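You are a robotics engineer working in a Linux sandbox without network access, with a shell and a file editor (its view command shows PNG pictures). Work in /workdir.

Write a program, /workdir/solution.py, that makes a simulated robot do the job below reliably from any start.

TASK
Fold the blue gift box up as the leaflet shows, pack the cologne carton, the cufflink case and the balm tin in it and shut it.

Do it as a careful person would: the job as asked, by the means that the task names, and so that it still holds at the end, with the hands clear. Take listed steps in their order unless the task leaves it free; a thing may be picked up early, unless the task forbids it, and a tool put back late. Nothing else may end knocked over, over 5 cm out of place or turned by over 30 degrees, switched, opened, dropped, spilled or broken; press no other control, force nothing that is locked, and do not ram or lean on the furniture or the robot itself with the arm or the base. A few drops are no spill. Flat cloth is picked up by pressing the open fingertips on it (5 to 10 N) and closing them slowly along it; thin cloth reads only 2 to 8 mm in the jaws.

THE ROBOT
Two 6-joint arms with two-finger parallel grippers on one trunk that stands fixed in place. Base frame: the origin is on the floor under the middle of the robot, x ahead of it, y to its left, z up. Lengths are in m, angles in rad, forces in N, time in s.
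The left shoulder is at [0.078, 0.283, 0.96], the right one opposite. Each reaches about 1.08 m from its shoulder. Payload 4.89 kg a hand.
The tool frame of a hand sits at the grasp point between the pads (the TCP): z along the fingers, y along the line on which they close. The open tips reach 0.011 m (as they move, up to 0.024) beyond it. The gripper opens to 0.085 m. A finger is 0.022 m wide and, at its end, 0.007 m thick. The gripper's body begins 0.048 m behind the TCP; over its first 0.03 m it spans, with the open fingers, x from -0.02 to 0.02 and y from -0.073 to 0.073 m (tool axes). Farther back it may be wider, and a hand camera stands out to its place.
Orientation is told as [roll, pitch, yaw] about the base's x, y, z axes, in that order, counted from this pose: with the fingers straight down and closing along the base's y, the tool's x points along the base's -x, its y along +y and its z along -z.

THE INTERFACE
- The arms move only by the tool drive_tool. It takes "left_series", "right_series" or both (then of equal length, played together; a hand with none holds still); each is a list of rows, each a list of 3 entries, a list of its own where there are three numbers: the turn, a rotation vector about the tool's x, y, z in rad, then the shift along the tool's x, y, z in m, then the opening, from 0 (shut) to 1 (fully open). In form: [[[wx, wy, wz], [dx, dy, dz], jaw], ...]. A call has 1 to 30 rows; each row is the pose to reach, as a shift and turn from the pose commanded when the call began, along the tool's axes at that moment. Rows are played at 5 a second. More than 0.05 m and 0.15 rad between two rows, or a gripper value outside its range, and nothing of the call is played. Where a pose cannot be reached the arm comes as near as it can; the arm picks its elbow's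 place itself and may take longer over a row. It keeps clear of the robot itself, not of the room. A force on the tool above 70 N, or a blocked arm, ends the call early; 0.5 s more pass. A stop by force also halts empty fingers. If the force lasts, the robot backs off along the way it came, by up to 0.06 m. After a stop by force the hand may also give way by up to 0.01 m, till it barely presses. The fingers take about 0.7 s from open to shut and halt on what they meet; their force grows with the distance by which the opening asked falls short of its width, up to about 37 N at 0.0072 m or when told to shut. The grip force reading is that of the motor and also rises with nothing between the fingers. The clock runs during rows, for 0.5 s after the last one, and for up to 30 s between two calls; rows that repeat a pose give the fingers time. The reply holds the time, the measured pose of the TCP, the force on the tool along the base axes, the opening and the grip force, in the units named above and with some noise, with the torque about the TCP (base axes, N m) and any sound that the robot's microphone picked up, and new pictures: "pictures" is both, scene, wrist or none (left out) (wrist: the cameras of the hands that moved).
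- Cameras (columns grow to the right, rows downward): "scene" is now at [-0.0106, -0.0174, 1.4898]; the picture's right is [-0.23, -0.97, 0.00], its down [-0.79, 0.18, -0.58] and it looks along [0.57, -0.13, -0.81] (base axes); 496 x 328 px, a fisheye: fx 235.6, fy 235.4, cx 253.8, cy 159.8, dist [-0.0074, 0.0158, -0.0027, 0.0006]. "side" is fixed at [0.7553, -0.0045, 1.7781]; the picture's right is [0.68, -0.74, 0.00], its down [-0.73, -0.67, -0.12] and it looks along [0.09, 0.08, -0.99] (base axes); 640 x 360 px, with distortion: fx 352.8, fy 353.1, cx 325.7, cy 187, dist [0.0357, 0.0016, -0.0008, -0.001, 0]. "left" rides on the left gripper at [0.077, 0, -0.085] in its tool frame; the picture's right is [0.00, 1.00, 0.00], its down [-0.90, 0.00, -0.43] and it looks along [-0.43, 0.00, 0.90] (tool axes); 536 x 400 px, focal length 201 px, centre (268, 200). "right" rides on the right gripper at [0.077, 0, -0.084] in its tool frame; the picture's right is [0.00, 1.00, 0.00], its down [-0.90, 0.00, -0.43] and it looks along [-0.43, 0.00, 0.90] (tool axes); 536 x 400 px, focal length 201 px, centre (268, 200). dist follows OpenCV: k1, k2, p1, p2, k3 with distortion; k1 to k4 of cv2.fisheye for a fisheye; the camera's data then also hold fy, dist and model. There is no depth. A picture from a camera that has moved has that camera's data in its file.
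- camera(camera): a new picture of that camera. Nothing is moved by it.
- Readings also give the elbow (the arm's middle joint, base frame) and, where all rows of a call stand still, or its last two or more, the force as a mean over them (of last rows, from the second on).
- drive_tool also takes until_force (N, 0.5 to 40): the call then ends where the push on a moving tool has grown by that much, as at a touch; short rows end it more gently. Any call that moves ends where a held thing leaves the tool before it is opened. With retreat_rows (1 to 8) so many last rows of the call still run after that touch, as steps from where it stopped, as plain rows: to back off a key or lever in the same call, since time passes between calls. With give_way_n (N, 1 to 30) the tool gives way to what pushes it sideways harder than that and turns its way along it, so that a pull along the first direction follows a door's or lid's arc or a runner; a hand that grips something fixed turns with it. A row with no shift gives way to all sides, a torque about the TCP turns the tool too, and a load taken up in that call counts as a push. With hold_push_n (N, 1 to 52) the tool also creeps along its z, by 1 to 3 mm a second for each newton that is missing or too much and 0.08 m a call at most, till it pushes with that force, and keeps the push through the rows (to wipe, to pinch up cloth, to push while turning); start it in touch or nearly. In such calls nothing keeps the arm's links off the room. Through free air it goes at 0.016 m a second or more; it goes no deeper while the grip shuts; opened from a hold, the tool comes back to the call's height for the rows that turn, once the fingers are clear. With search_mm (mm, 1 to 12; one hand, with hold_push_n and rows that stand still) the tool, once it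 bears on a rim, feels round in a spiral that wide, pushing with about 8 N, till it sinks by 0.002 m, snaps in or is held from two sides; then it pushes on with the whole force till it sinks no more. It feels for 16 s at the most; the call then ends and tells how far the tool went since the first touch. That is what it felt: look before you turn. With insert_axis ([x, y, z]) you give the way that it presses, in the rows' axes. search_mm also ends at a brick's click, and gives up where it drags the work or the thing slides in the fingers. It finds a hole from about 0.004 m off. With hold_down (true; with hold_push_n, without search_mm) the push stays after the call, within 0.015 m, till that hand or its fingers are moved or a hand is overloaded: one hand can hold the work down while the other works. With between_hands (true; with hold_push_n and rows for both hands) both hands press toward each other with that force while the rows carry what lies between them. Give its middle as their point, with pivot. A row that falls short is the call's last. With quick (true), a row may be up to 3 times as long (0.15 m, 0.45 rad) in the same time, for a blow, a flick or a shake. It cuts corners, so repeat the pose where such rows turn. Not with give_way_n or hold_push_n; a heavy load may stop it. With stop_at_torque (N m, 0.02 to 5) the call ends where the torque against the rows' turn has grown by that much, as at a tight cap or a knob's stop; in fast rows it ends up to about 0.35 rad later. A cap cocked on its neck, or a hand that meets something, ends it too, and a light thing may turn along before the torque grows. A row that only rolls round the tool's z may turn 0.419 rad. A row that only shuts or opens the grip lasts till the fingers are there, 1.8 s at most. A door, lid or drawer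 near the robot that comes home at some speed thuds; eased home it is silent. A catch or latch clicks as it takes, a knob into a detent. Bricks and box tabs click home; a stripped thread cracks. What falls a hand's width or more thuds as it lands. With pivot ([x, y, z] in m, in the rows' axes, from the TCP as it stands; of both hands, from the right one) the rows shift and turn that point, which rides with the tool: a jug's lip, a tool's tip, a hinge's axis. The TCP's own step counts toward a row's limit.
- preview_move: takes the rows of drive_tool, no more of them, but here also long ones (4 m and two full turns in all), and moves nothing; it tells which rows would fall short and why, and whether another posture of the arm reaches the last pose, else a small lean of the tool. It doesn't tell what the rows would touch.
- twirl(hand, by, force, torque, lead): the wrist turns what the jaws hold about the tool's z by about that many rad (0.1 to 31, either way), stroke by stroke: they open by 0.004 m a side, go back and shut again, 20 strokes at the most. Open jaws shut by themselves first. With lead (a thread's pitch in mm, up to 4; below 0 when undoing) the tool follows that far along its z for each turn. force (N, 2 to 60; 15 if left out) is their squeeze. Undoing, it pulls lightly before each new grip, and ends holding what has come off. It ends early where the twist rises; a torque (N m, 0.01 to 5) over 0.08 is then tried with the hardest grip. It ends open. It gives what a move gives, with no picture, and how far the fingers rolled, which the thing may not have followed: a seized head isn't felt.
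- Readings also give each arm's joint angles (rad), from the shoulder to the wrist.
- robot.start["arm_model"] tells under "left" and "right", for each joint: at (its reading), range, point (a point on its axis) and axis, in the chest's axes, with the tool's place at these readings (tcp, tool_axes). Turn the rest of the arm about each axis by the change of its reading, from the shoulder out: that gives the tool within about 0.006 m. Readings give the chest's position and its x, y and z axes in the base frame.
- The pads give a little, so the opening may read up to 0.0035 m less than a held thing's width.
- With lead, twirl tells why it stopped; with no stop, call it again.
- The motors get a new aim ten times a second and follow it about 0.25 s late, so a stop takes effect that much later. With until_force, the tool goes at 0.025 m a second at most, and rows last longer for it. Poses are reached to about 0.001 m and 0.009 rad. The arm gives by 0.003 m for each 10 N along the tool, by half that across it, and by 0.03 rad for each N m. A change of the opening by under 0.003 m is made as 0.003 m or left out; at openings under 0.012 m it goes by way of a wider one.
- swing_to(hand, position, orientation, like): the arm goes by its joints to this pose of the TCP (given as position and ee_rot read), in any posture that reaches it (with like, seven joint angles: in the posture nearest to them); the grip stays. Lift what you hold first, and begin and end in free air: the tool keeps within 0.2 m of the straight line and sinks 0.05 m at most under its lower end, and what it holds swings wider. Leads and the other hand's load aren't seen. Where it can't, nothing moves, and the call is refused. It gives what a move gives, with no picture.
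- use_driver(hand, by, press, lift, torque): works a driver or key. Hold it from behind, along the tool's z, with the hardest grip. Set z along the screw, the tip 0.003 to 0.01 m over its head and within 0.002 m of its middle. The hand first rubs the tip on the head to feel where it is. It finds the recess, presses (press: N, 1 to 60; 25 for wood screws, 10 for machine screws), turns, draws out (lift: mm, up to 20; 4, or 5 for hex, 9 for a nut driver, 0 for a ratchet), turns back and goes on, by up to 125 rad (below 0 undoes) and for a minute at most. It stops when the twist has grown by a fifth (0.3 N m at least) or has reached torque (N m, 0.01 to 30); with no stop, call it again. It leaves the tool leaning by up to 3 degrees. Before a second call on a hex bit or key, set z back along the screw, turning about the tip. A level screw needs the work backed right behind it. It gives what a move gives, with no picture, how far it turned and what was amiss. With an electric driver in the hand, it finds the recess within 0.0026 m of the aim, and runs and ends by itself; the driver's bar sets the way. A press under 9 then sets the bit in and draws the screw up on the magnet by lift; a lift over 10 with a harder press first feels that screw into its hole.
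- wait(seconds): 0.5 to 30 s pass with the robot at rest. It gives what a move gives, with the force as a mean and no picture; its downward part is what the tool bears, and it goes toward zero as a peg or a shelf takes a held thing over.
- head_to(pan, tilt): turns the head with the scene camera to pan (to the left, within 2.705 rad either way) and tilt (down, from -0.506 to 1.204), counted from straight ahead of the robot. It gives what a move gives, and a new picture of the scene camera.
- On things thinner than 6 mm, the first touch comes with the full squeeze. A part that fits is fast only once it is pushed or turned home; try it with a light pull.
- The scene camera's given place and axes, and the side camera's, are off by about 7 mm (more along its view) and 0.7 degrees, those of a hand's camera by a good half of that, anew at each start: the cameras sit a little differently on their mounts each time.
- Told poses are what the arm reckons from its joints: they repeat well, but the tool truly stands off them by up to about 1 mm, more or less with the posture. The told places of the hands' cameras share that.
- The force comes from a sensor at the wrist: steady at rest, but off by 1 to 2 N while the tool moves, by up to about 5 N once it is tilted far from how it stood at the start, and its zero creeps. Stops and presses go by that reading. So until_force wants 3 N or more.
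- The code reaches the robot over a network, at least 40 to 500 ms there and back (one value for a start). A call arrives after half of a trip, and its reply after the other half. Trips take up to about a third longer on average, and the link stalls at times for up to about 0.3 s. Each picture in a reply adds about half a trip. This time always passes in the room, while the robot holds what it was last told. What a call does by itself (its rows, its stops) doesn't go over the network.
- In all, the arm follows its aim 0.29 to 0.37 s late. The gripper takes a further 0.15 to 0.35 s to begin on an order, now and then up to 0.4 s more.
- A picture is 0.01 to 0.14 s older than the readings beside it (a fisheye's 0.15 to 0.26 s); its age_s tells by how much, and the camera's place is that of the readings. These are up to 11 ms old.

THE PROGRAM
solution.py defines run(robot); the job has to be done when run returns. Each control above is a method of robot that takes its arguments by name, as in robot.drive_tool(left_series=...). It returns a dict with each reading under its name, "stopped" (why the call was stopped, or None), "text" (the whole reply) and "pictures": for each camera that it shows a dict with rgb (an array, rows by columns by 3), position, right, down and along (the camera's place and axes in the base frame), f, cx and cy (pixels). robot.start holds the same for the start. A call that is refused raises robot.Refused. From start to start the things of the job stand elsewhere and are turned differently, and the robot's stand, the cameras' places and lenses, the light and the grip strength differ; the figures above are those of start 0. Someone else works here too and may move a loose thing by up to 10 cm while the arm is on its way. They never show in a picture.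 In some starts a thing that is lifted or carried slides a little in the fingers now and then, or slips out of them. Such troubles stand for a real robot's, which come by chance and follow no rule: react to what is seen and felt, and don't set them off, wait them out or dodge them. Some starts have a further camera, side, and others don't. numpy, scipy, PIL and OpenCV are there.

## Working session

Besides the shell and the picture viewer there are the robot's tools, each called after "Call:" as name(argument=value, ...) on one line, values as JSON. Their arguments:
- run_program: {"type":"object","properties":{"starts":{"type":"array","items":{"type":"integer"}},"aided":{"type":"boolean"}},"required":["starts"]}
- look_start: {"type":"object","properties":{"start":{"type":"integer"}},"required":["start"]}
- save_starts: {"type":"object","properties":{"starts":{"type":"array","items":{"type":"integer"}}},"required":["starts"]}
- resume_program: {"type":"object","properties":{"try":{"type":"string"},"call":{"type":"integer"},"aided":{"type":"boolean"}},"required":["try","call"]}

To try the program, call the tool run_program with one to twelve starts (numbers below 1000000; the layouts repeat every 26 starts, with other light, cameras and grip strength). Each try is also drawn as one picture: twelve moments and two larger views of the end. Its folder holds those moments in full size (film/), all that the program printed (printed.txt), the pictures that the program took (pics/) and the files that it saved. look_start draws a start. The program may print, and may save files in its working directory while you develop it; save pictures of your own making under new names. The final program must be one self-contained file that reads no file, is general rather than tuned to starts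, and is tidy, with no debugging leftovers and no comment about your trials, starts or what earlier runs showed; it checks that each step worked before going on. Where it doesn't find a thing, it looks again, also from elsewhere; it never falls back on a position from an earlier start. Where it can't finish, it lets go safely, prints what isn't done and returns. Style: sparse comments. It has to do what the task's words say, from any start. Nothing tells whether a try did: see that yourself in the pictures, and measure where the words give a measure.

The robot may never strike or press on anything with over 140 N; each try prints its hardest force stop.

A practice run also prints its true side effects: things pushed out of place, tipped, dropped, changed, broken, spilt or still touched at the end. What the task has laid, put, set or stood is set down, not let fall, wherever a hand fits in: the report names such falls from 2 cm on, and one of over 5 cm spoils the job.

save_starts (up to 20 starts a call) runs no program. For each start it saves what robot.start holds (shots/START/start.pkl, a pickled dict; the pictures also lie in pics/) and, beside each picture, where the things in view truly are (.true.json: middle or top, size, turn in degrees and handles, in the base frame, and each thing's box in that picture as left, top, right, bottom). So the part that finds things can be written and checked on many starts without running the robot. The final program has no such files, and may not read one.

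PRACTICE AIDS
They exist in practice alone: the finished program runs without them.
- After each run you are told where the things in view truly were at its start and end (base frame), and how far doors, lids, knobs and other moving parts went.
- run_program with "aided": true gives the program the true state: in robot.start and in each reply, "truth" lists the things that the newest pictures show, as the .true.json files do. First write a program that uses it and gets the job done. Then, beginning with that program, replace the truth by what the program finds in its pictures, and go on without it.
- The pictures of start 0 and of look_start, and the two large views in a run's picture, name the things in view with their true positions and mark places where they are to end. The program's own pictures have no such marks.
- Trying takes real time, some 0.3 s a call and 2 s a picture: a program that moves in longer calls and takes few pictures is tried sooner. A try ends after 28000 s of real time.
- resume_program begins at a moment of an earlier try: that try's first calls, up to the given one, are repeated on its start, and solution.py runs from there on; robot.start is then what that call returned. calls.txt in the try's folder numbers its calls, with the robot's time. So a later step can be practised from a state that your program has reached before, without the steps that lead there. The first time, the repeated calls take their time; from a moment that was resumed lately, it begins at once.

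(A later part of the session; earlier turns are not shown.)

```bash
cd /workdir; cat src/c_see.py
```

```text
def ramp(value, low, high):
    return np.clip((value - low) / (high - low), 0, 1)


def sample(image, pixels, outside=0.):
    flat = np.nan_to_num(pixels).astype(np.float32).reshape(-1, 2)
    padded = np.resize(flat, (len(flat) // 512 + 1, 512, 2))
    values = cv2.remap(image, padded, None, cv2.INTER_LINEAR, borderValue=outside)
    return values.reshape(-1)[:len(flat)].reshape(pixels.shape[:-1])


def grid_about(centre, half, cell):
    """Level points, with y growing by rows and x by columns."""
    steps = np.arange(-round(half / cell), round(half / cell) + 1) * cell
    x, y = np.meshgrid(steps, steps)
    return np.stack([x, y, 0 * x], -1) + centre[:3]


class Camera:
    """What has been learnt of a camera: the error of its mount and how it sees the table's colour."""

    def __init__(self):
        self.mount = np.zeros(6)
        self.wood = np.array([.22, .28])


class View:
    def __init__(self, camera, picture, poses):
        self.camera, self.picture = camera, picture
        self.told_axes = np.array([picture[k] for k in ('right', 'down', 'along')]).T
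        self.told_axes = Rotation.from_matrix(self.told_axes).as_matrix()
        self.focal = np.array([picture['f'], picture.get('fy', picture['f'])])
        self.centre = np.array([picture['cx'], picture['cy']])
        self.off_axis = np.linspace(0, 1.45, 600)
        self.radius = np.tan(self.off_axis)
        if picture.get('model') == 'fisheye':
            self.radius = self.off_axis * np.polyval(np.r_[np.array(picture['dist'])[::-1], 1], self.off_axis ** 2)
        self.logs = np.log(picture['rgb'].astype(np.float32) + 8)
        self.maps = {}
        height, width = self.logs.shape[:2]
        self.coarse_rays = self.rays(np.stack(np.meshgrid(np.arange(1.5, width, 4), np.arange(1.5, height, 4)), -1))
        self.clear = np.ones((height, width), np.float32)
        for hand in HANDS:
            to_ball = Arm(hand, poses[hand]).balls[0] - self.position
            square = (to_ball ** 2).sum(1) - (Arm.RADII * 1.15) ** 2
            self.hide((self.coarse_rays @ to_ball[square > 0].T > np.sqrt(square[square > 0])).any(-1))

    def hide(self, coarse):
        mask = cv2.dilate(coarse.reshape(self.coarse_rays.shape[:2]).astype(np.float32), np.ones((3, 3)))
        self.clear *= 1 - cv2.resize(mask, self.clear.shape[::-1], interpolation=cv2.INTER_NEAREST)

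    def hide_behind(self, thing):
        self.hide(cast(thing.prisms(), self.position, self.coarse_rays.reshape(-1, 3))[2] >= 0)

    @property
    def position(self):
        return self.picture['position'] + self.told_axes @ self.camera.mount[:3]

    @property
    def axes(self):
        return self.told_axes @ rot(self.camera.mount[3:])

    def project(self, points):
        q = (points - self.position) @ self.axes
        angle = np.arctan2(np.hypot(q[..., 0], q[..., 1]), q[..., 2])
        return unit(q[..., :2]) * np.interp(angle, self.off_axis, self.radius, right=99)[..., None] * self.focal \
            + self.centre

    def rays(self, pixels):
        q = (pixels - self.centre) / self.focal
        angle = np.interp(np.linalg.norm(q, axis=-1), self.radius, self.off_axis)[..., None]
        return np.concatenate([unit(q) * np.sin(angle), np.cos(angle)], -1) @ self.axes.T

    def sees(self, pixels):
        return sample(self.clear, pixels) > .99

    def learn_colours(self, blue_points):
        pixels = self.project(blue_points)
        pixels = pixels[self.sees(pixels)]
        if len(pixels) > 50:
            r, g, b = (sample(self.logs[..., k], pixels) for k in range(3))
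            self.camera.wood = np.array([np.median(r - g) + .56, np.median(g - b) + .6])
            self.maps.clear()

    def map(self, colour):
        """About 1 on that colour and 0 on the table."""
        if not self.maps:
            r, g, b = np.moveaxis(self.logs, -1, 0)
            warm, yellow = r - g - self.camera.wood[0], g - b - self.camera.wood[1]
            blue = -(warm + yellow) / 1.16
            around = cv2.medianBlur(self.picture['rgb'][::4, ::4, 1].copy(), 21).astype(np.float32)
            bright = g - np.log(cv2.resize(around, g.shape[::-1]) + 8)
            tint = warm - yellow
            pale = ramp(blue, .08, .22) * ramp(blue, .75, .55) * ramp(abs(tint), .3, .18)
            self.maps = {
                'blue': blue, 'red': ramp(tint, .05, .65), 'green': ramp(-tint, .03, .42),
                'cream': np.maximum(pale * ramp(bright, -.05, .25), .6 * ramp(-tint, .1, .25)),
                'white': ramp(blue, .1, .35) * ramp(blue, .85, .65) * ramp(g - np.median(g), -.3, .1),
                'wood': ramp(abs(blue), .17, .07) * ramp(abs(tint), .16, .08) * ramp(g - np.median(g), -.6, -.3)}
            self.maps = {name: image.astype(np.float32) for name, image in self.maps.items()}
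        return self.maps[colour]


def search(thing, views, centre, half, yaws, cell, allowed=None):
    """The place near the centre where the pictures best show the thing's faces and none of its colour round them."""
    own = thing.shape(thing.angles)
    middles = own[:, 1].mean(1, keepdims=True)
    shares = np.linspace(0, 1, 2 + 48 // own[:, 1, :, 0].size, endpoint=False)
    border = np.concatenate([own[:, 1] + (np.roll(own[:, 1], -1, 1) - own[:, 1]) * k for k in shares], 1)
    out = unit(border - middles)
    inner = np.concatenate([border - 1.5 * cell * out, (border + middles)[:, ::3] / 2], 1).reshape(-1, 3)
    outer = (border + 2.5 * cell * out).reshape(-1, 3)
    points = np.vstack([inner[::len(inner) // 150 + 1], outer])
    inside = np.arange(len(points)) < len(points) - len(outer)
    rim, size = int(np.linalg.norm(points[:, :2], axis=1).max() / cell) + 2, 2 * round(half / cell) + 1
    grid = grid_about(centre, (size // 2 + rim) * cell, cell)
    scores = np.zeros((len(yaws), size, size), np.float32)
    level = .7 if thing.colour == 'blue' else .5
    for view in views:
        evidence = (2 * ramp(view.map(thing.colour), level - .2, level + .2) - 1) * view.clear
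        layers = {}
        for score, yaw in zip(scores, yaws):
            place = np.r_[centre[:3], yaw]
            spots = points_at(place, points)
            looks = thing.looks(*cast(thing.prisms(place), view.position, unit(spots - view.position))[1:])
            cells = np.round((spots - centre[:3]) / cell).astype(int)
            for sign, chosen in ((1, inside & (looks == 1)), (-1, ~inside & (looks == 0))):
                for i, j, k in cells[chosen & (looks == 1).any()]:
                    if k not in layers:
                        layers[k] = sample(evidence, view.project(grid + EZ * k * cell))
                    score += layers[k][rim + j:rim + j + size, rim + i:rim + i + size] * float(sign / 2 / chosen.sum())
    spots = grid[rim:-rim, rim:-rim]
    if allowed:
        scores[:, ~allowed(spots)] = -1
    best = np.unravel_index(scores.argmax(), scores.shape)
    return np.r_[spots[best[1:]], yaws[best[0]]], scores.max()


class Edges:
    """Points on the thing's edges that should show in a view, and where across them the picture has these edges."""
    ACROSS = np.arange(-3.75, 4, .5)
    BLUR = np.exp(-((ACROSS[:, None] - ACROSS) / 1.1) ** 2)
    BLUR /= BLUR.sum(0)

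    def __init__(self, thing, view, reach, angles=None, parts=None):
        self.view = view
        prisms = thing.prisms(angles=angles)
        index = np.arange(prisms.size // 3).reshape(prisms.shape[:3])
        index = index if parts is None else index[parts]
        a, b = np.r_[index.ravel(), index[:, 0].ravel()], np.r_[np.roll(index, -1, 2).ravel(), index[:, 1].ravel()]
        corners = prisms.reshape(-1, 3)
        spacing = 3 * np.linalg.norm(thing.place[:3] - view.position) / view.focal[0]
        counts = np.round(np.linalg.norm(corners[a] - corners[b], axis=1) / spacing).astype(int)
        self.a, self.b = np.repeat(a, counts), np.repeat(b, counts)
        self.share = np.concatenate([(np.arange(n) + .5) / max(n, 1) for n in counts])[:, None]
        points = self.points(prisms)
        pixels = view.project(points)
        along = unit(view.project(points + .001 * unit(corners[self.b] - corners[self.a])) - pixels)
        normal = along[:, ::-1] * [1, -1]

        def across(offsets):
            return pixels[keep, None] + normal[keep, None] * np.array(offsets)[:, None]

        keep = np.arange(len(points))
        keep = keep[view.sees(across([-4, 0, 4])).all(1)]
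        far, *hits = cast(prisms, view.position, view.rays(across([-.25, .25])).reshape(-1, 3))
        nearest = far.reshape(-1, 2).min(1) - np.linalg.norm(points[keep] - view.position, axis=1)
        keep = keep[(np.ptp(thing.looks(*hits).reshape(-1, 2), axis=1) > .5) & (nearest > -.006)]
        _, *hits = cast(prisms, view.position, view.rays(across(self.ACROSS)).reshape(-1, 3))
        model = thing.looks(*hits).reshape(-1, len(self.ACROSS)) @ self.BLUR
        model -= model.mean(1, keepdims=True)
        shifts = np.arange(-reach - .5, reach + .6, .5)
        line = across(np.arange(shifts[0] + self.ACROSS[0], shifts[-1] + self.ACROSS[-1] + .1, .5))
        seen = np.mean([sample(view.map(thing.colour), line + k * along[keep, None]) for k in (-1, 0, 1)], 0)
        seen = np.lib.stride_tricks.sliding_window_view(seen, len(self.ACROSS), axis=1)
        match = 1 - (seen - model[:, None]).var(2) / model.var(1, keepdims=True)
        rows = np.arange(len(keep))
        peak = 1 + (match - .15 * abs(shifts) / reach)[:, 1:-1].argmax(1)
        before, top, after = (match[rows, peak + k] for k in (-1, 0, 1))
        shift = shifts[peak] + .5 * np.clip((after - before) / np.maximum(4 * top - 2 * before - 2 * after, 1e-6), -1, 1)
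        good = (top > .45) & (seen[rows, peak].max(1) > (.75 if thing.colour == 'blue' else .5))
        strong = model.std(1) > .17
        self.expected, self.found = strong.sum(), (good & strong).sum()
        good &= strong
        keep = keep[good]
        self.a, self.b, self.share, self.normal = self.a[keep], self.b[keep], self.share[keep], normal[keep]
        self.pixels = pixels[keep] + self.normal * shift[good, None]

    def points(self, prisms):
        corners = prisms.reshape(-1, 3)
        return corners[self.a] + (corners[self.b] - corners[self.a]) * self.share

    def misfit(self, prisms):
        return ((self.view.project(self.points(prisms)) - self.pixels) * self.normal).sum(1)


def fit(thing, views, angles=(), height=False, cameras=(), reaches=(8, 4, 2), still=False):
    """Moves the thing, the named creases and the cameras' mounts onto the edges; gives the share of edges found."""
    spread = np.r_[.03, .03, .03 if height else 1e-6, .3, [12] * len(angles), ([.004] * 3 + [.007] * 3) * len(cameras)]
    spread[:4] *= 1e-5 if still else 1
    prior = np.r_[thing.place, [thing.angles[name] for name in angles], np.zeros(6 * len(cameras))]

    def apply(x):
        values = prior + x * spread
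        thing.place = values[:4]
        thing.angles.update(zip(angles, values[4:]))
        for camera, mount in zip(cameras, values[4 + len(angles):].reshape(-1, 6)):
            camera.mount = mount

    def cost(x):
        apply(x)
        prisms = thing.prisms()
        off = np.concatenate([each.misfit(prisms) for each in edges]) / (reach / 3)
        return np.r_[np.sign(off) * np.sqrt(np.log1p(off ** 2)), x]

    x = np.r_[np.zeros(4 + len(angles)), np.ravel([camera.mount for camera in cameras])] / spread
    for reach in reaches:
        edges = [Edges(thing, view, reach) for view in views]
        x = least_squares(cost, x, ftol=1e-4, max_nfev=15).x
        apply(x)
    edges = [Edges(thing, view, 1.5) for view in views]
    return sum(each.found for each in edges) / max(20, sum(each.expected for each in edges))


def scan(box, views, panel):
    """Sets the crease to the angle at which most of the panel's edges are found."""
    def support(angle):
        edges = [Edges(box, view, 2.5, {panel: angle}, box.parts([panel])) for view in views]
        return sum(1.6 * each.found - .6 * each.expected for each in edges) - .03 * abs(angle - box.angles[panel])

    box.angles[panel] = max(np.arange(0., 126, 4), key=support)


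def find_blank(box, views):
    tries = [search(box, views, np.array([.7, 0, height]), .55, rad(np.arange(0, 360, 6)), .01)
             for height in np.arange(.62, .87, .04)]
    box.place, score = max(tries, key=lambda each: each[1])
    if score < .45:
        return False
    box.place = search(box, views, box.place, .05, box.place[3] + rad(np.arange(-6, 7, 2)), .004)[0]
    for view in views:
        view.learn_colours(box.cloud())
    return fit(box, views, height=True, reaches=(4, 3, 2)) > .5


class Table:
    """The rectangle that takes in the most wood and the least else."""

    def __init__(self, views, box):
        cell, half = .008, 90
        grid = grid_about(box.place, half * cell, cell)
        votes = 0
        for view in views:
            card = cv2.dilate(np.float32(sample(view.map('blue'), view.project(grid)) > .75), np.ones((3, 3)))
            votes = votes + sample((2 * view.map('wood') - 1) * view.clear, view.project(grid)) * (1 - card)
        votes = votes.clip(-.6, 1) * (np.linalg.norm(grid - box.place[:3], axis=2) < half * cell)
        best = -np.inf
        for yaw in rad(np.arange(0, 90, 1.)):
            place = np.r_[box.place[:3], yaw]
            turned_grid = points_at(place, grid_about(np.zeros(3), half * cell, cell))
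            sums = cv2.integral(sample(votes, (turned_grid - grid[0, 0])[..., :2] / cell))
            limits = [[half - 15, half + 15], [half - 15, half + 15]]
            for axis in (0, 1) * 3:
                low, high = limits[1 - axis]
                profile = sums[high] - sums[low] if axis == 0 else sums[:, high] - sums[:, low]
                limits[axis] = [profile[:half].argmin(), half + profile[half:].argmax()]
            score = profile[limits[1][1]] - profile[limits[1][0]]
            if score > best:
                best, self.place, self.limits = score, place, (np.array(limits) - half - .5) * cell
        self.wood = best * cell ** 2

    def depth(self, points):
        """How far inside the edges these points lie."""
        local = points_in(self.place, np.asarray(points)[..., :2])
        return np.minimum(local - self.limits[:, 0], self.limits[:, 1] - local).min(-1)


def find_leaflet(leaflet, views, centre):
    def beside_wood(spots):
        wood = np.max([sample(view.map('wood') * view.clear, view.project(spots)) for view in views], 0)
        return cv2.blur(wood, (9, 9)) > .2

    leaflet.place, score = search(leaflet, views, centre, .7, rad(np.arange(0, 360, 4)), .009, beside_wood)
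    return score > .3 and fit(leaflet, views, reaches=(10, 5, 3)) > .4
```

```bash
cd /workdir; cat src/d_plan.py
```

```text
# The ways of doing each step, in the box's frame: y runs from the front wall to the lid.
FRONT, REAR = 'front', 'rear'
FACE = .011
HOVER = .1


def hands_for(place):
    return {FRONT: RIGHT, REAR: LEFT} if np.cos(place[3]) > 0 else {FRONT: LEFT, REAR: RIGHT}


def in_room(place, poses):
    """Poses of the box's frame in the base frame, with the cameras kept toward the robot."""
    poses = np.array(poses, float)
    if np.cos(place[3]) <= 0:
        poses[..., 5] = np.pi - poses[..., 5]
    poses = poses_at(place, poses)
    poses[..., 5] = wrap(poses[..., 5])
    return poses


def raised(at, height):
    return np.r_[at[:2], max(at[2], height), at[3:]]


def pinning(x, y, lean, height=CARD):
    return pose([x, y, height + .007 * abs(sin(lean))], (0, lean))


class Way:
    """One hand works along a path while the other holds still; later they may stand in further pairs of poses."""
    hover = HOVER

    def __init__(self, worker, path, holder=None, later=()):
        self.worker, self.helper = worker, FRONT if worker == REAR else REAR
        self.path, self.holder = np.array(path), holder
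        self.stands = [(at, holder) for at in (*path, raised(path[0], self.hover))] + list(later)

    def margins(self, places, obstacles):
        """For each place of the box, the least room that the arms have."""
        margins = np.empty(len(places))
        for chosen in (np.cos(places[:, 3]) > 0, np.cos(places[:, 3]) <= 0):
            if not chosen.any():
                continue
            hands = hands_for(places[chosen][0])
            path, holder = zip(*self.stands)
            arm = Arm(hands[self.worker], np.vstack([in_room(place, path) for place in places[chosen]]))
            room = [arm.slack + .01, arm.gap_to_things(obstacles)]
            if self.holder is not None:
                other = Arm(hands[self.helper], np.vstack([in_room(place, holder) for place in places[chosen]]))
                room += [other.slack + .01, other.gap_to_things(obstacles), arm.gap_to_arm(other) + .025]
            margins[chosen] = np.min(room, 0).reshape(-1, len(path)).min(1)
        return margins


class Fold(Way):
    """The flat of the fingers lifts a panel by its edge, then pushes it over."""
    SPREAD, HEAD_START = .016, .005

    def __init__(self, worker, holder, hinge, inward, length, push, top, enough, heading=0, aside=0., lean=0, hover=HOVER):
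        self.length, self.push, self.top, self.enough = length, push, top, enough
        self.hinge, self.inward = np.r_[hinge, HINGE], np.asarray(inward, float)
        self.heading, self.aside, self.lean, self.hover = heading, aside, lean, hover
        self.lift = 44 if length < .06 else 38
        self.start = self.on_edge(0, length + .009)
        super().__init__(worker, [self.start, self.under(45), self.under(70), self.beyond(top)], holder)

    def rocked(self, at, inward, side, roll, swing):
        """Rolled onto the fingertip on that side, and swung so that the other fingertip leads."""
        along, span = side * np.cross(EZ, inward), self.SPREAD + .014
        tilt = roll * self.HEAD_START / span
        rise = span / 2 * (EZ * np.sin(tilt) + along * (1 - np.cos(tilt)))
        return at + np.r_[rise, along[:2] * tilt, side * swing * rad(5), 0]

    def on_edge(self, angle, radius):
        tip = self.hinge - self.inward * (radius * cos(angle) + FACE) + EZ * (radius * sin(angle) - HINGE)
        return pose(tip, heading=self.heading)

    def under(self, angle):
        at = self.on_edge(angle, self.length - .001)
        at[2] = max(.002, at[2] - (.008 + .07 * self.length) * np.interp(angle, [20, 80], [1.5, .9]))
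        return at

    def beyond(self, angle):
        if self.length > .06:
            return self.under(angle)
        at = shifted(self.on_edge(angle, self.length - .012),
                     (EZ * (1 - cos(angle)) - self.inward * sin(angle)) * HINGE + EY * self.aside)
        at[4] = rad(self.lean)
        return at


def side_ways(s):
    return [Fold(FRONT, pinning(-s * .015, 0, lean), (s * SIDE_X, 0), -s * EX, .053, 12, 148, 80,
                 aside=-.04, lean=-10) for lean in (35, 45)]


def front_ways():
    return [Fold(FRONT, pinning(0, .025, lean), (0, -WALL_Y), EY, .111, 7, 90, 33, 90) for lean in (35, 45)]


def back_ways():
    return [Fold(FRONT, pinning(0, .1, 40), (0, WALL_Y), EY, .1295, 9, 92, 33, 90)]


def wing_ways(s):
    fold = (s * WING_X, .192), -s * EX, .0448, 13, 160, 90
    return [Fold(REAR, pinning(-s * .03, .17, -22), *fold, aside=.005, lean=20, hover=.15),
            Fold(FRONT, pinning(-s * .03, .195, 35), *fold, aside=-.005, lean=-20, hover=.15)]


def flap_ways():
    return [Fold(REAR, pinning(0, .16, -22), (0, FLAP_Y), -EY, .0446, 15, 100, 48, heading, lean=10, hover=.15)
            for heading in (-90, 90)]


class Sweep(Way):
    """The shut fingers swing an ear round the end of its side wall."""
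    top, enough = 160, 78

    def __init__(self, worker, holder, s, end):
        self.s, self.end = s, end
        super().__init__(worker, [self.at(angle) for angle in (-25, 45, 90, 125, self.top)], holder)

    def at(self, angle, side=88):
        along = self.end * EY * cos(angle) - self.s * EX * sin(angle)
        out = self.end * EY * sin(angle) + self.s * EX * cos(angle)
        height = np.interp(angle, [90, 130], [.02, .011])
        hinge = np.array([self.s * (SIDE_X + .04 * cos(max(side, 85))), self.end * EAR_Y, height])
        return pose(hinge + .042 * along + HINGE * out + np.clip(3 * out, -1, 1) * [FACE, .007, 0])


def ear_ways(s, end):
    if end < 0:
        return [Sweep(FRONT, pinning(0, .05, lean), s, end) for lean in (35, 45)]
    return [Sweep(REAR, pinning(0, -.054, -lean, .0562), s, end) for lean in (20, 30)]


class Roll(Way):
    """The rear finger rolls the inner wall over and the jaws pinch the double wall; the other hand presses it home."""
    OPENING, LEAN = .048, 30
    hover = .12

    def __init__(self, s):
        self.x = s * .042
        self.rise = [self.rear_tip(-.069 - .097 * cos(a), .097 * sin(a)) for a in range(40, 91, 10)]
        self.over = [self.rear_tip(-WALL_Y + .0405 * sin(a), .0547 + .0405 * cos(a) - .002 * sin(a))
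                     for a in range(10, 91, 10)]
        self.down = [self.rear_tip(-.0235, z, lean) for z, lean in ((.04, self.LEAN), (.028, 20), (.016, 0))]
        self.shut = [shifted(self.pinch(opening), EY * (opening / 4 - .003)) for opening in (.04, .032, .024, .016)]
        self.press = pose([-s * .061, -.059, .063], (-s * 40, 5))
        self.across = [pinning(self.x, .025, 35, .07), pose([-s * .061, .01, .08], (-s * 40, 20)),
                       shifted(self.press, EZ * .01)]
        super().__init__(FRONT, [self.rear_tip(-.173, .06), self.rise[-1], self.over[4], self.down[-1]],
                         pinning(self.x, .025, 35), [(self.pinch(), at) for at in self.across])

    def rear_tip(self, y, z, lean=LEAN):
        half = self.OPENING / 2 + .0035
        return pose([self.x, y - half * cos(lean), z - half * sin(lean)], (0, -lean), opening=self.OPENING)

    def pinch(self, opening=0., height=.016):
        return pose([self.x, -EAR_Y, height], opening=opening)


def astride(tilt, opening=.051):
    """The open jaws over the front wall of the tilted tray."""
    return pose([0, WALL_Y - .125 * cos(tilt) + .0465 * sin(tilt), .125 * sin(tilt) + .0545 * cos(tilt) - .0185],
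                opening=opening)


class Shut(Way):
    """The rear hand brings the lid over; the front hand backs the box, then steers the flap inside."""
    hover = .19

    def __init__(self):
        self.stop = self.corner(-.0655, .05, 35)
        self.guide = [self.corner(y, z, 10) for y, z in
                      ((-.1, .078), (-.08, .078), (-.074, .072), (-.066, .067), (-.058, .063), (-.05, .061))]
        self.clear = self.corner(-.15, .1, 10)
        super().__init__(REAR, [self.behind(44), self.behind(90), *map(self.on_lid, (0, 30, 59))], self.stop,
                         [(self.on_lid(75), self.guide[-1]), (self.on_lid(92), self.clear)])

    @staticmethod
    def corner(y, z, lean):
        return pose([0, y - FACE * cos(lean), z - FACE * sin(lean)], (0, -lean), 90)

    @staticmethod
    def behind(angle):
        return pose([0, WALL_Y + .172 * cos(angle) + FACE + HINGE, .172 * sin(angle) - .018], heading=-90)

    @staticmethod
    def on_lid(angle, radius=.06):
        lean = np.interp(angle, [0, 10, 75, 90], [18, 10, 10, -3])
        return pose([0, .0635 - radius * sin(angle) + FACE * cos(lean), .0547 + radius * cos(angle) - FACE * sin(lean)],
                    (0, lean), -90)


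LOOKOUTS = {FRONT: pose([.04, -.12, .21]), REAR: pose([.04, .15, .21])}
STEPS = {
    **{('side', s): side_ways(s) for s in (-1, 1)}, **{('ear', s, -1): ear_ways(s, -1) for s in (-1, 1)},
    'front': front_ways(), 'inner': [Roll(1), Roll(-1)], **{('ear', s, 1): ear_ways(s, 1) for s in (-1, 1)},
    'base': back_ways(), **{('wing', s): wing_ways(s) for s in (-1, 1)}, 'flap': flap_ways(),
    'tray': [Way(FRONT, [astride(46), astride(0)])], 'lid': [Shut()]}


def at_places(places, points):
    return turned(np.asarray(points)[:, :2], places[:, 3:]) + places[:, None, :2]


class Layout:
    """Where the box and the gifts can lie so that the arms have room for what is still to do."""
    SUPPORTS = np.array(rectangle(-SIDE_X, SIDE_X, -WALL_Y, WALL_Y) + [(-.03, .19), (.03, .19)])
    MIDDLE = np.array([[0, .05]])

    def __init__(self, table, leaflet, box):
        self.table, self.box = table, box
        self.obstacles = cKDTree(leaflet.cloud())
        self.leaflet = cKDTree(leaflet.cloud()[:, :2])

    def footprint(self, steps):
        """What the box and the working fingers cover, in the box's frame."""
        points = [self.box.cloud(np.zeros(4))[:, :2]]
        for way in (STEPS[name][0] for name in steps):
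            tips = way.path[way.path[:, 2] < .035, :2]
            points += [tips + corner for corner in rectangle(-.013, .013, -.013, .013)]
        return np.vstack(points)

    def gaps(self, gift, places, footprint):
        outline = turned(gift.cloud()[:, :2] - places[:, None, :2], -places[:, 3:])
        return cKDTree(footprint).query(outline, distance_upper_bound=.02)[0].min(1).clip(max=.02)

    def swept(self, gift, route):
        gaps = self.gaps(gift, route, self.footprint([]))
        return gaps.min() < min(.012, max(.007, gaps[0] - .002))

    def clearance(self, places, footprint):
        outline = footprint[cv2.convexHull(footprint.astype(np.float32), returnPoints=False)[:, 0]]
        outline = np.vstack([outline, (outline + np.roll(outline, 1, 0)) / 2])
        return self.leaflet.query(at_places(places, outline), distance_upper_bound=.1)[0].min(1)

    def margins(self, places, steps, least=-.01):
        margins = np.minimum(self.table.depth(at_places(places, self.SUPPORTS)).min(1) - .005, .03)
        left = margins > least
        margins[left] = np.minimum(margins[left], self.clearance(places[left], self.footprint(steps)) - .005)
        for ways in [STEPS[name] for name in steps] + [[Way(role, [at])] for role, at in LOOKOUTS.items()]:
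            left = margins > least
            if left.any():
                best = np.max([way.margins(places[left], self.obstacles) for way in ways], 0)
                margins[left] = np.minimum(margins[left], best)
        return margins

    def best_place(self, steps, gifts):
        here, footprint = self.box.place, self.footprint(steps)
        place, least = here, -.01
        for half, cell, turns in ((.33, .03, np.arange(-180, 180, 12)), (.03, .01, np.arange(-8, 9, 4))):
            spots = grid_about(place, half, cell).reshape(-1, 3)
            places = np.vstack([np.c_[spots, np.full(len(spots), place[3] + turn)] for turn in rad(turns)] + [here])
            places = places[self.table.depth(at_places(places, self.SUPPORTS)).min(1) > .01]
            places = places[self.clearance(places, footprint) > .005]
            if not len(places):
                raise Trouble('there is no room on the table to fold the box')
            travel = np.linalg.norm((at_places(places, self.MIDDLE) - at_places(here[None], self.MIDDLE))[:, 0], axis=1)
            cost = .015 * travel + .005 * abs(wrap(places[:, 3] - here[3])) + .002 * (travel > 1e-6)
            for gift in gifts:
                cost += (self.gaps(gift, places, footprint) < .012) * (.003 if can_reach(gift.place).any() else .02)
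            scores = np.full(len(places), -1.)
            for batch in np.array_split(cost.argsort(), len(places) // 100 + 1):
                least = max(least, scores.max() + cost[batch[0]])
                if least < .03:
                    scores[batch] = self.margins(places[batch], steps, least) - cost[batch]
            place, least = places[scores.argmax()], -.01
        return place

    def route(self, goal, gifts):
        """Places through which the box can slide to the goal, bowed out where it has to be."""
        here, footprint = self.box.place, self.footprint([])
        share = np.linspace(0, 1, 25)[:, None]
        yaws = here[3] + share * wrap(goal[3] - here[3])
        start, end = at_places(np.array([here, goal]), self.MIDDLE)[:, 0]
        routes = []
        for bow in [np.zeros(2), *(turned([size, 0], way) for size in (.03, .06, .1) for way in rad(range(0, 360, 45)))]:
            middles = start + (end - start) * share + 4 * share * (1 - share) * bow
            places = np.c_[middles - turned(self.MIDDLE, yaws[:, 0]), np.full(len(share), here[2]), yaws]
            clearance = self.clearance(places, footprint)
            if clearance.min() > min(.025, clearance[[0, -1]].min() - .001) and self.table.depth(middles).min() > .05:
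                swept = sum(self.swept(gift, places) * (1 if can_reach(gift.place).any() else 5) for gift in gifts)
                routes.append((swept + 8 * np.linalg.norm(bow), places))
        if not routes:
            raise Trouble('the box cannot be slid to where there is room to fold it')
        return min(routes, key=lambda each: each[0])[1]

    def free_spots(self, gift, taken):
        """Spots in easy reach where the gift can wait clear of the taken points, the nearest first."""
        spots = grid_about(np.r_[gift.place[:2], self.box.place[2]], .45, .015).reshape(-1, 3)
        size = np.hypot(gift.length, 0 if gift.round else gift.width) / 2
        depth = self.table.depth(spots)
        gap = np.minimum(cKDTree(taken).query(spots[:, :2])[0], self.leaflet.query(spots[:, :2])[0] - .05) - size
        cost = np.linalg.norm(spots - gift.place[:3], axis=1) - 3 * gap.clip(max=.04) - 3 * depth.clip(max=.08)
        fine = (depth > size + .015) & (gap > .016) & can_reach(spots, .015).any(0)
        return spots[fine][cost[fine].argsort()]


def can_reach(spots, margin=.01):
    """For each hand, whether it reaches these spots on the table pointing straight down."""
    spots = np.atleast_2d(spots)
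    poses = np.c_[spots[:, :3], np.zeros((len(spots), 4))]
    return np.array([Arm(hand, poses).slack > margin for hand in HANDS])
```

```bash
cd /workdir; cat src/e_job.py
```

```text
class Worker:
    """Knows the table and what is on it, looks at it and gets the hands about."""

    def __init__(self, robot):
        self.robot, self.rig = robot, Rig(robot)
        self.cameras = {name: Camera() for name in ('scene', *HANDS)}
        self.box, self.leaflet = Box(), Leaflet()
        self.gifts = [Gift('cologne carton', 'cream', (.088, .032, .023), paint=(0, 1, .5)),
                      Gift('balm tin', 'green', (.049, .049, .02), round_=True),
                      Gift('cufflink case', 'red', (.05, .04, .022))]
        self.table = self.layout = None

    @property
    def level(self):
        return self.box.place[2]

    def here(self, poses):
        return in_room(self.box.place, poses)

    def view(self, camera):
        view = View(self.cameras[camera], self.robot.camera(camera=camera)['pictures'][camera], self.rig.pose)
        if self.layout:
            view.hide_behind(self.leaflet)
        return view

    def head_view(self, pan, tilt=.82):
        self.rig.note(self.robot.head_to(pan=float(pan), tilt=tilt))
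        return self.view('scene')

    def clutter(self, without=None):
        return np.vstack([thing.cloud() for thing in (self.box, *self.gifts)
                          if thing is not without and thing.place is not None])

    def aside(self, hand):
        return pose([.38, .58 * OUTWARD[hand], self.level + .36])

    def way_to(self, hand, target, least):
        here, clutter = self.rig.pose[hand], cKDTree(self.clutter())
        for height in self.level + np.arange(least, .42, .03):
            start, end = raised(here, height), raised(target, height)
            middle = (start + end) / 2
            for shift in (0, EY * OUTWARD[hand] * .12, -EX * .12):
                across = steps_through([start, shifted(middle, shift), end])
                rows = np.vstack([here, steps_through([here, start]), across, steps_through([end, target])])
                room = self.rig.room(hand, rows)
                if (room.min() > min(.008, room[0] - .002, room[-1] - .002) and room[-1] > -.003
                        and Arm(hand, across).gap_to_things(clutter).min() > .015):
                    return start, shifted(middle, shift), end
        return None

    def travel(self, hand, target, least=.06):
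        """Up, across and down; the other hand makes way if it has to."""
        self.rig.settle(hand)
        way = self.way_to(hand, target, least)
        if way is None and not np.allclose(self.rig.pose[OTHER[hand]], self.aside(OTHER[hand]), atol=.02):
            way_aside = self.way_to(OTHER[hand], self.aside(OTHER[hand]), .06)
            if way_aside:
                self.rig.must(OTHER[hand], way_aside[0], *way_aside)
            way = self.way_to(hand, target, least)
        if way is None:
            raise Trouble(f'the {hand} arm finds no free way')
        start, middle, end = way
        near = shifted(target, EZ * min(.02, end[2] - target[2]))
        self.rig.must(hand, start, start, middle, end, end, near, (near + target) / 2, target)

    def both_to(self, targets):
        """First the hand that the other one hinders less."""
        order = sorted(targets, key=lambda hand: self.way_to(hand, targets[hand], .06) is None)
        for hand in order + order:
            if not np.allclose(self.rig.pose[hand], targets[hand], atol=.003):
                self.travel(hand, targets[hand])
        if not all(np.allclose(self.rig.pose[hand], targets[hand], atol=.003) for hand in order):
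            raise Trouble("the arms are in each other's way")

    def viewpoint(self, hand, spot, distance, heading=0, floor=0., opening=0.):
        """A pose from which this hand's camera has the spot in view, leaning no more than it must."""
        toward = unit(np.array([.06, .42 * OUTWARD[hand]]) - spot[:2])
        for lean in range(0, 55, 5):
            at = pose(spot[:3], toward * lean, heading, opening)
            axes = tool_axes(at)
            at[:3] -= axes[:, 2] * (distance - .109) + axes[:, 0] * (.077 - .15 * distance)
            at = raised(at, self.level + floor)
            arm = Arm(hand, at)
            if arm.slack[0] > .015 and arm.gap_to_things(self.rig.obstacles)[0] > .025 and (
                    arm.gap_to_things(cKDTree(self.clutter()))[0] > .02 and arm.gap_to_table(self.level)[0] > .03):
                return at
        return None

    def overview(self, back=0.):
        """Pictures of the whole work place from high up, two by each hand."""
        views = []
        middle = points_at(self.box.place, [0, .05, 0])
        for hand in HANDS:
            s = OUTWARD[hand]
            for heading, off in ((0, [-.03, .07 * s, 0]), (-90 * s, [.04, .03 * s, 0])):
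                at = self.viewpoint(hand, middle + off - EX * back, .42 + back, heading, floor=.31)
                if at is not None:
                    self.travel(hand, at, .31)
                    views.append(self.view(hand))
            self.travel(hand, self.aside(hand), .31)
        return views

    def survey(self):
        rig, box = self.rig, self.box
        seen = find_blank(box, [View(self.cameras['scene'], self.robot.start['pictures']['scene'], rig.pose)])
        for hand in HANDS:
            rig.must(hand, raised(rig.pose[hand], self.level + .36))
        for hand in HANDS:
            self.travel(hand, self.aside(hand), .36)
        for pan in [np.arctan2(box.place[1] + .08, box.place[0]) if seen else .3, 0, .6, -.6]:
            head = self.head_view(pan)
            if find_blank(box, [head]):
                break
        else:
            raise Trouble('the flat box is not to be seen')
        views = [head]
        for back in (0, .08):
            views += self.overview(back)
            wrist = views[1:]
            for view in wrist:
                view.learn_colours(box.cloud())
            box.place = search(box, wrist[-4:], box.place, .14, box.place[3] + rad(np.arange(-40, 41, 2)), .006)[0]
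            for view in wrist:
                view.learn_colours(box.cloud())
            fit(box, wrist, height=True, reaches=(14, 8))
            if (fit(box, wrist, height=True, cameras=[self.cameras[hand] for hand in HANDS]) > .8
                    and find_leaflet(self.leaflet, views, box.place)):
                break
        else:
            raise Trouble('the flat box and its leaflet cannot be made out')
        for view in views:
            view.hide_behind(self.leaflet)
        self.table = Table(views, box)
        self.layout = Layout(self.table, self.leaflet, box)
        rig.obstacles = self.layout.obstacles
        for gift in self.gifts:
            self.locate(gift, views, box.place, .6)
        self.feel_level()
        if fit(box, wrist, cameras=[self.cameras[hand] for hand in HANDS], reaches=(4, 2)) < .8:
            raise Trouble('the table is not where the pictures showed it')
        fit(box, [head], cameras=[self.cameras['scene']], reaches=(5, 2), still=True)
        for gift in self.gifts:
            if not self.locate(gift, views, box.place, .6):
                self.look_at(gift)

    def feel_level(self):
        """Touches the flat box to learn the height of the table."""
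        rig = self.rig
        spots = [pose(points_at(self.box.place, [x, y, .022])) for x in (0, -.06, .06) for y in (0, .09, .18)]
        hand, at = max(itertools.product(HANDS, spots), key=lambda each: min(
            .03, self.own_room(*each), self.table.depth(each[1][:3]) - .02))
        self.travel(hand, at)
        if rig.move(hand, shifted(at, -EZ * .04), pace=.003, until_force=4):
            raise Trouble('there is no table under the box')
        rig.must(hand, shifted(rig.pose[hand], EZ * .002), still=2)
        rig.feel(hand, -EZ, 4, .008)
        self.box.place[2] = rig.measured(hand)[2] - CARD
        rig.must(hand, at)

    def own_room(self, hand, poses):
        arm = Arm(hand, poses)
        return min(arm.slack.min() + .01, arm.gap_to_things(self.rig.obstacles).min())

    def locate(self, gift, views, centre, half):
        """Takes the gift's place from these pictures if they show it well."""
        before, size = gift.place, gift.size
        yaws = rad(np.arange(0, 1 if gift.round else 180, 10))
        place = np.r_[centre[:2], self.level, 0]
        for reach, cell in ((half, .005), (.025, .003)):
            place, score = search(gift, views, place, reach, yaws, cell, lambda spots: self.table.depth(spots) > -.01)
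        tries = []
        if score > .35:
            drop = cast(self.box.prisms(), place[:3] + EZ * .01, -EZ[None])[0][0]
            place[2] += CARD * (drop < .01)
            for lay, turn in gift.lays():
                gift.lay(lay)
                gift.place = place + [0, 0, 0, turn]
                quality = fit(gift, views, reaches=(7, 4, 2))
                tries.append((quality - .1 * (lay != size), lay, gift.place))
        quality, lay, place = max(tries, key=lambda each: each[0], default=(0, size, before))
        gift.lay(lay if quality > .5 else size)
        gift.place = place if quality > .5 else before
        return quality > .5

    def look_at(self, gift):
        """Finds the gift from close by, or failing that from farther off and then from close by."""
        misses = 0 if gift.place is not None else 2
        for _ in range(8):
            expected = gift.place
            if misses % 3 == 2:
                views = self.overview(.02 * (misses - 2))
                views.append(self.head_view(np.arctan2(self.box.place[1], self.box.place[0])))
                found = self.locate(gift, views, self.box.place, .7)
            else:
                distance, half = ((.2 + .01 * misses, .12), (.33, .3))[misses % 3]
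                found = self.locate(gift, self.close_views(expected, distance), expected, half)
                if found and distance < .3 and np.linalg.norm(gift.place[:2] - expected[:2]) < .04:
                    return
            misses += 3 - misses % 3 if found else 1 if gift.place is not None else 3
        raise Trouble(f'the {gift.name} is not to be found')

    def close_views(self, spot, distance):
        options = [(hand, self.viewpoint(hand, spot, distance + more)) for more in (0, .05, .1) for hand in HANDS]
        options = [(hand, at) for hand, at in options if at is not None]
        if not options:
            return []
        hand, at = min(options, key=lambda each: each[1][2] + .2 * np.hypot(*each[1][3:5])
                       + .05 * np.linalg.norm(each[1][:3] - self.rig.pose[each[0]][:3]))
        self.travel(hand, at)
        return [self.view(hand)]

    def look_at_box(self, *panels):
        """Measures the box's place and its creases; those named may stand at any angle."""
        box = self.box
        for rise in (0, .07, .13):
            hands = hands_for(box.place)
            targets = {hands[role]: self.here(shifted(at, EZ * rise)) for role, at in LOOKOUTS.items()}
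            if min(self.own_room(*each) for each in targets.items()) > .005:
                self.both_to(targets)
                views = [self.view(hand) for hand in HANDS]
            else:
                views = self.overview(rise / 2)
            before = box.place.copy(), dict(box.angles)
            for half, turns in ((0, 0), (.15, 40), (.3, 180)):
                box.place, box.angles = before[0].copy(), dict(before[1])
                for _ in range(2 if half else 0):
                    box.place = search(box, views, box.place, half, box.place[3] + rad(np.arange(-turns, turns, 4)), .006)[0]
                fit(box, views, reaches=(10, 4))
                for panel in panels:
                    scan(box, views, panel)
                if fit(box, views, self.loose(panels), reaches=(5, 3, 2)) > .72:
                    for gift in self.gifts:
                        if gift.place is not None and not self.holds(gift):
                            self.locate(gift, views, gift.place, .13)
                    return
            box.place, box.angles = before
        raise Trouble('the box cannot be made out')

    def loose(self, panels):
        return [name for name, angle in self.box.angles.items() if angle > 3 or name in panels]

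    def holds(self, gift):
        x, y, _ = points_in(self.box.place, gift.place[:3])
        return abs(x) < SIDE_X and abs(y) < WALL_Y and self.box.angles['inner'] > 45
```

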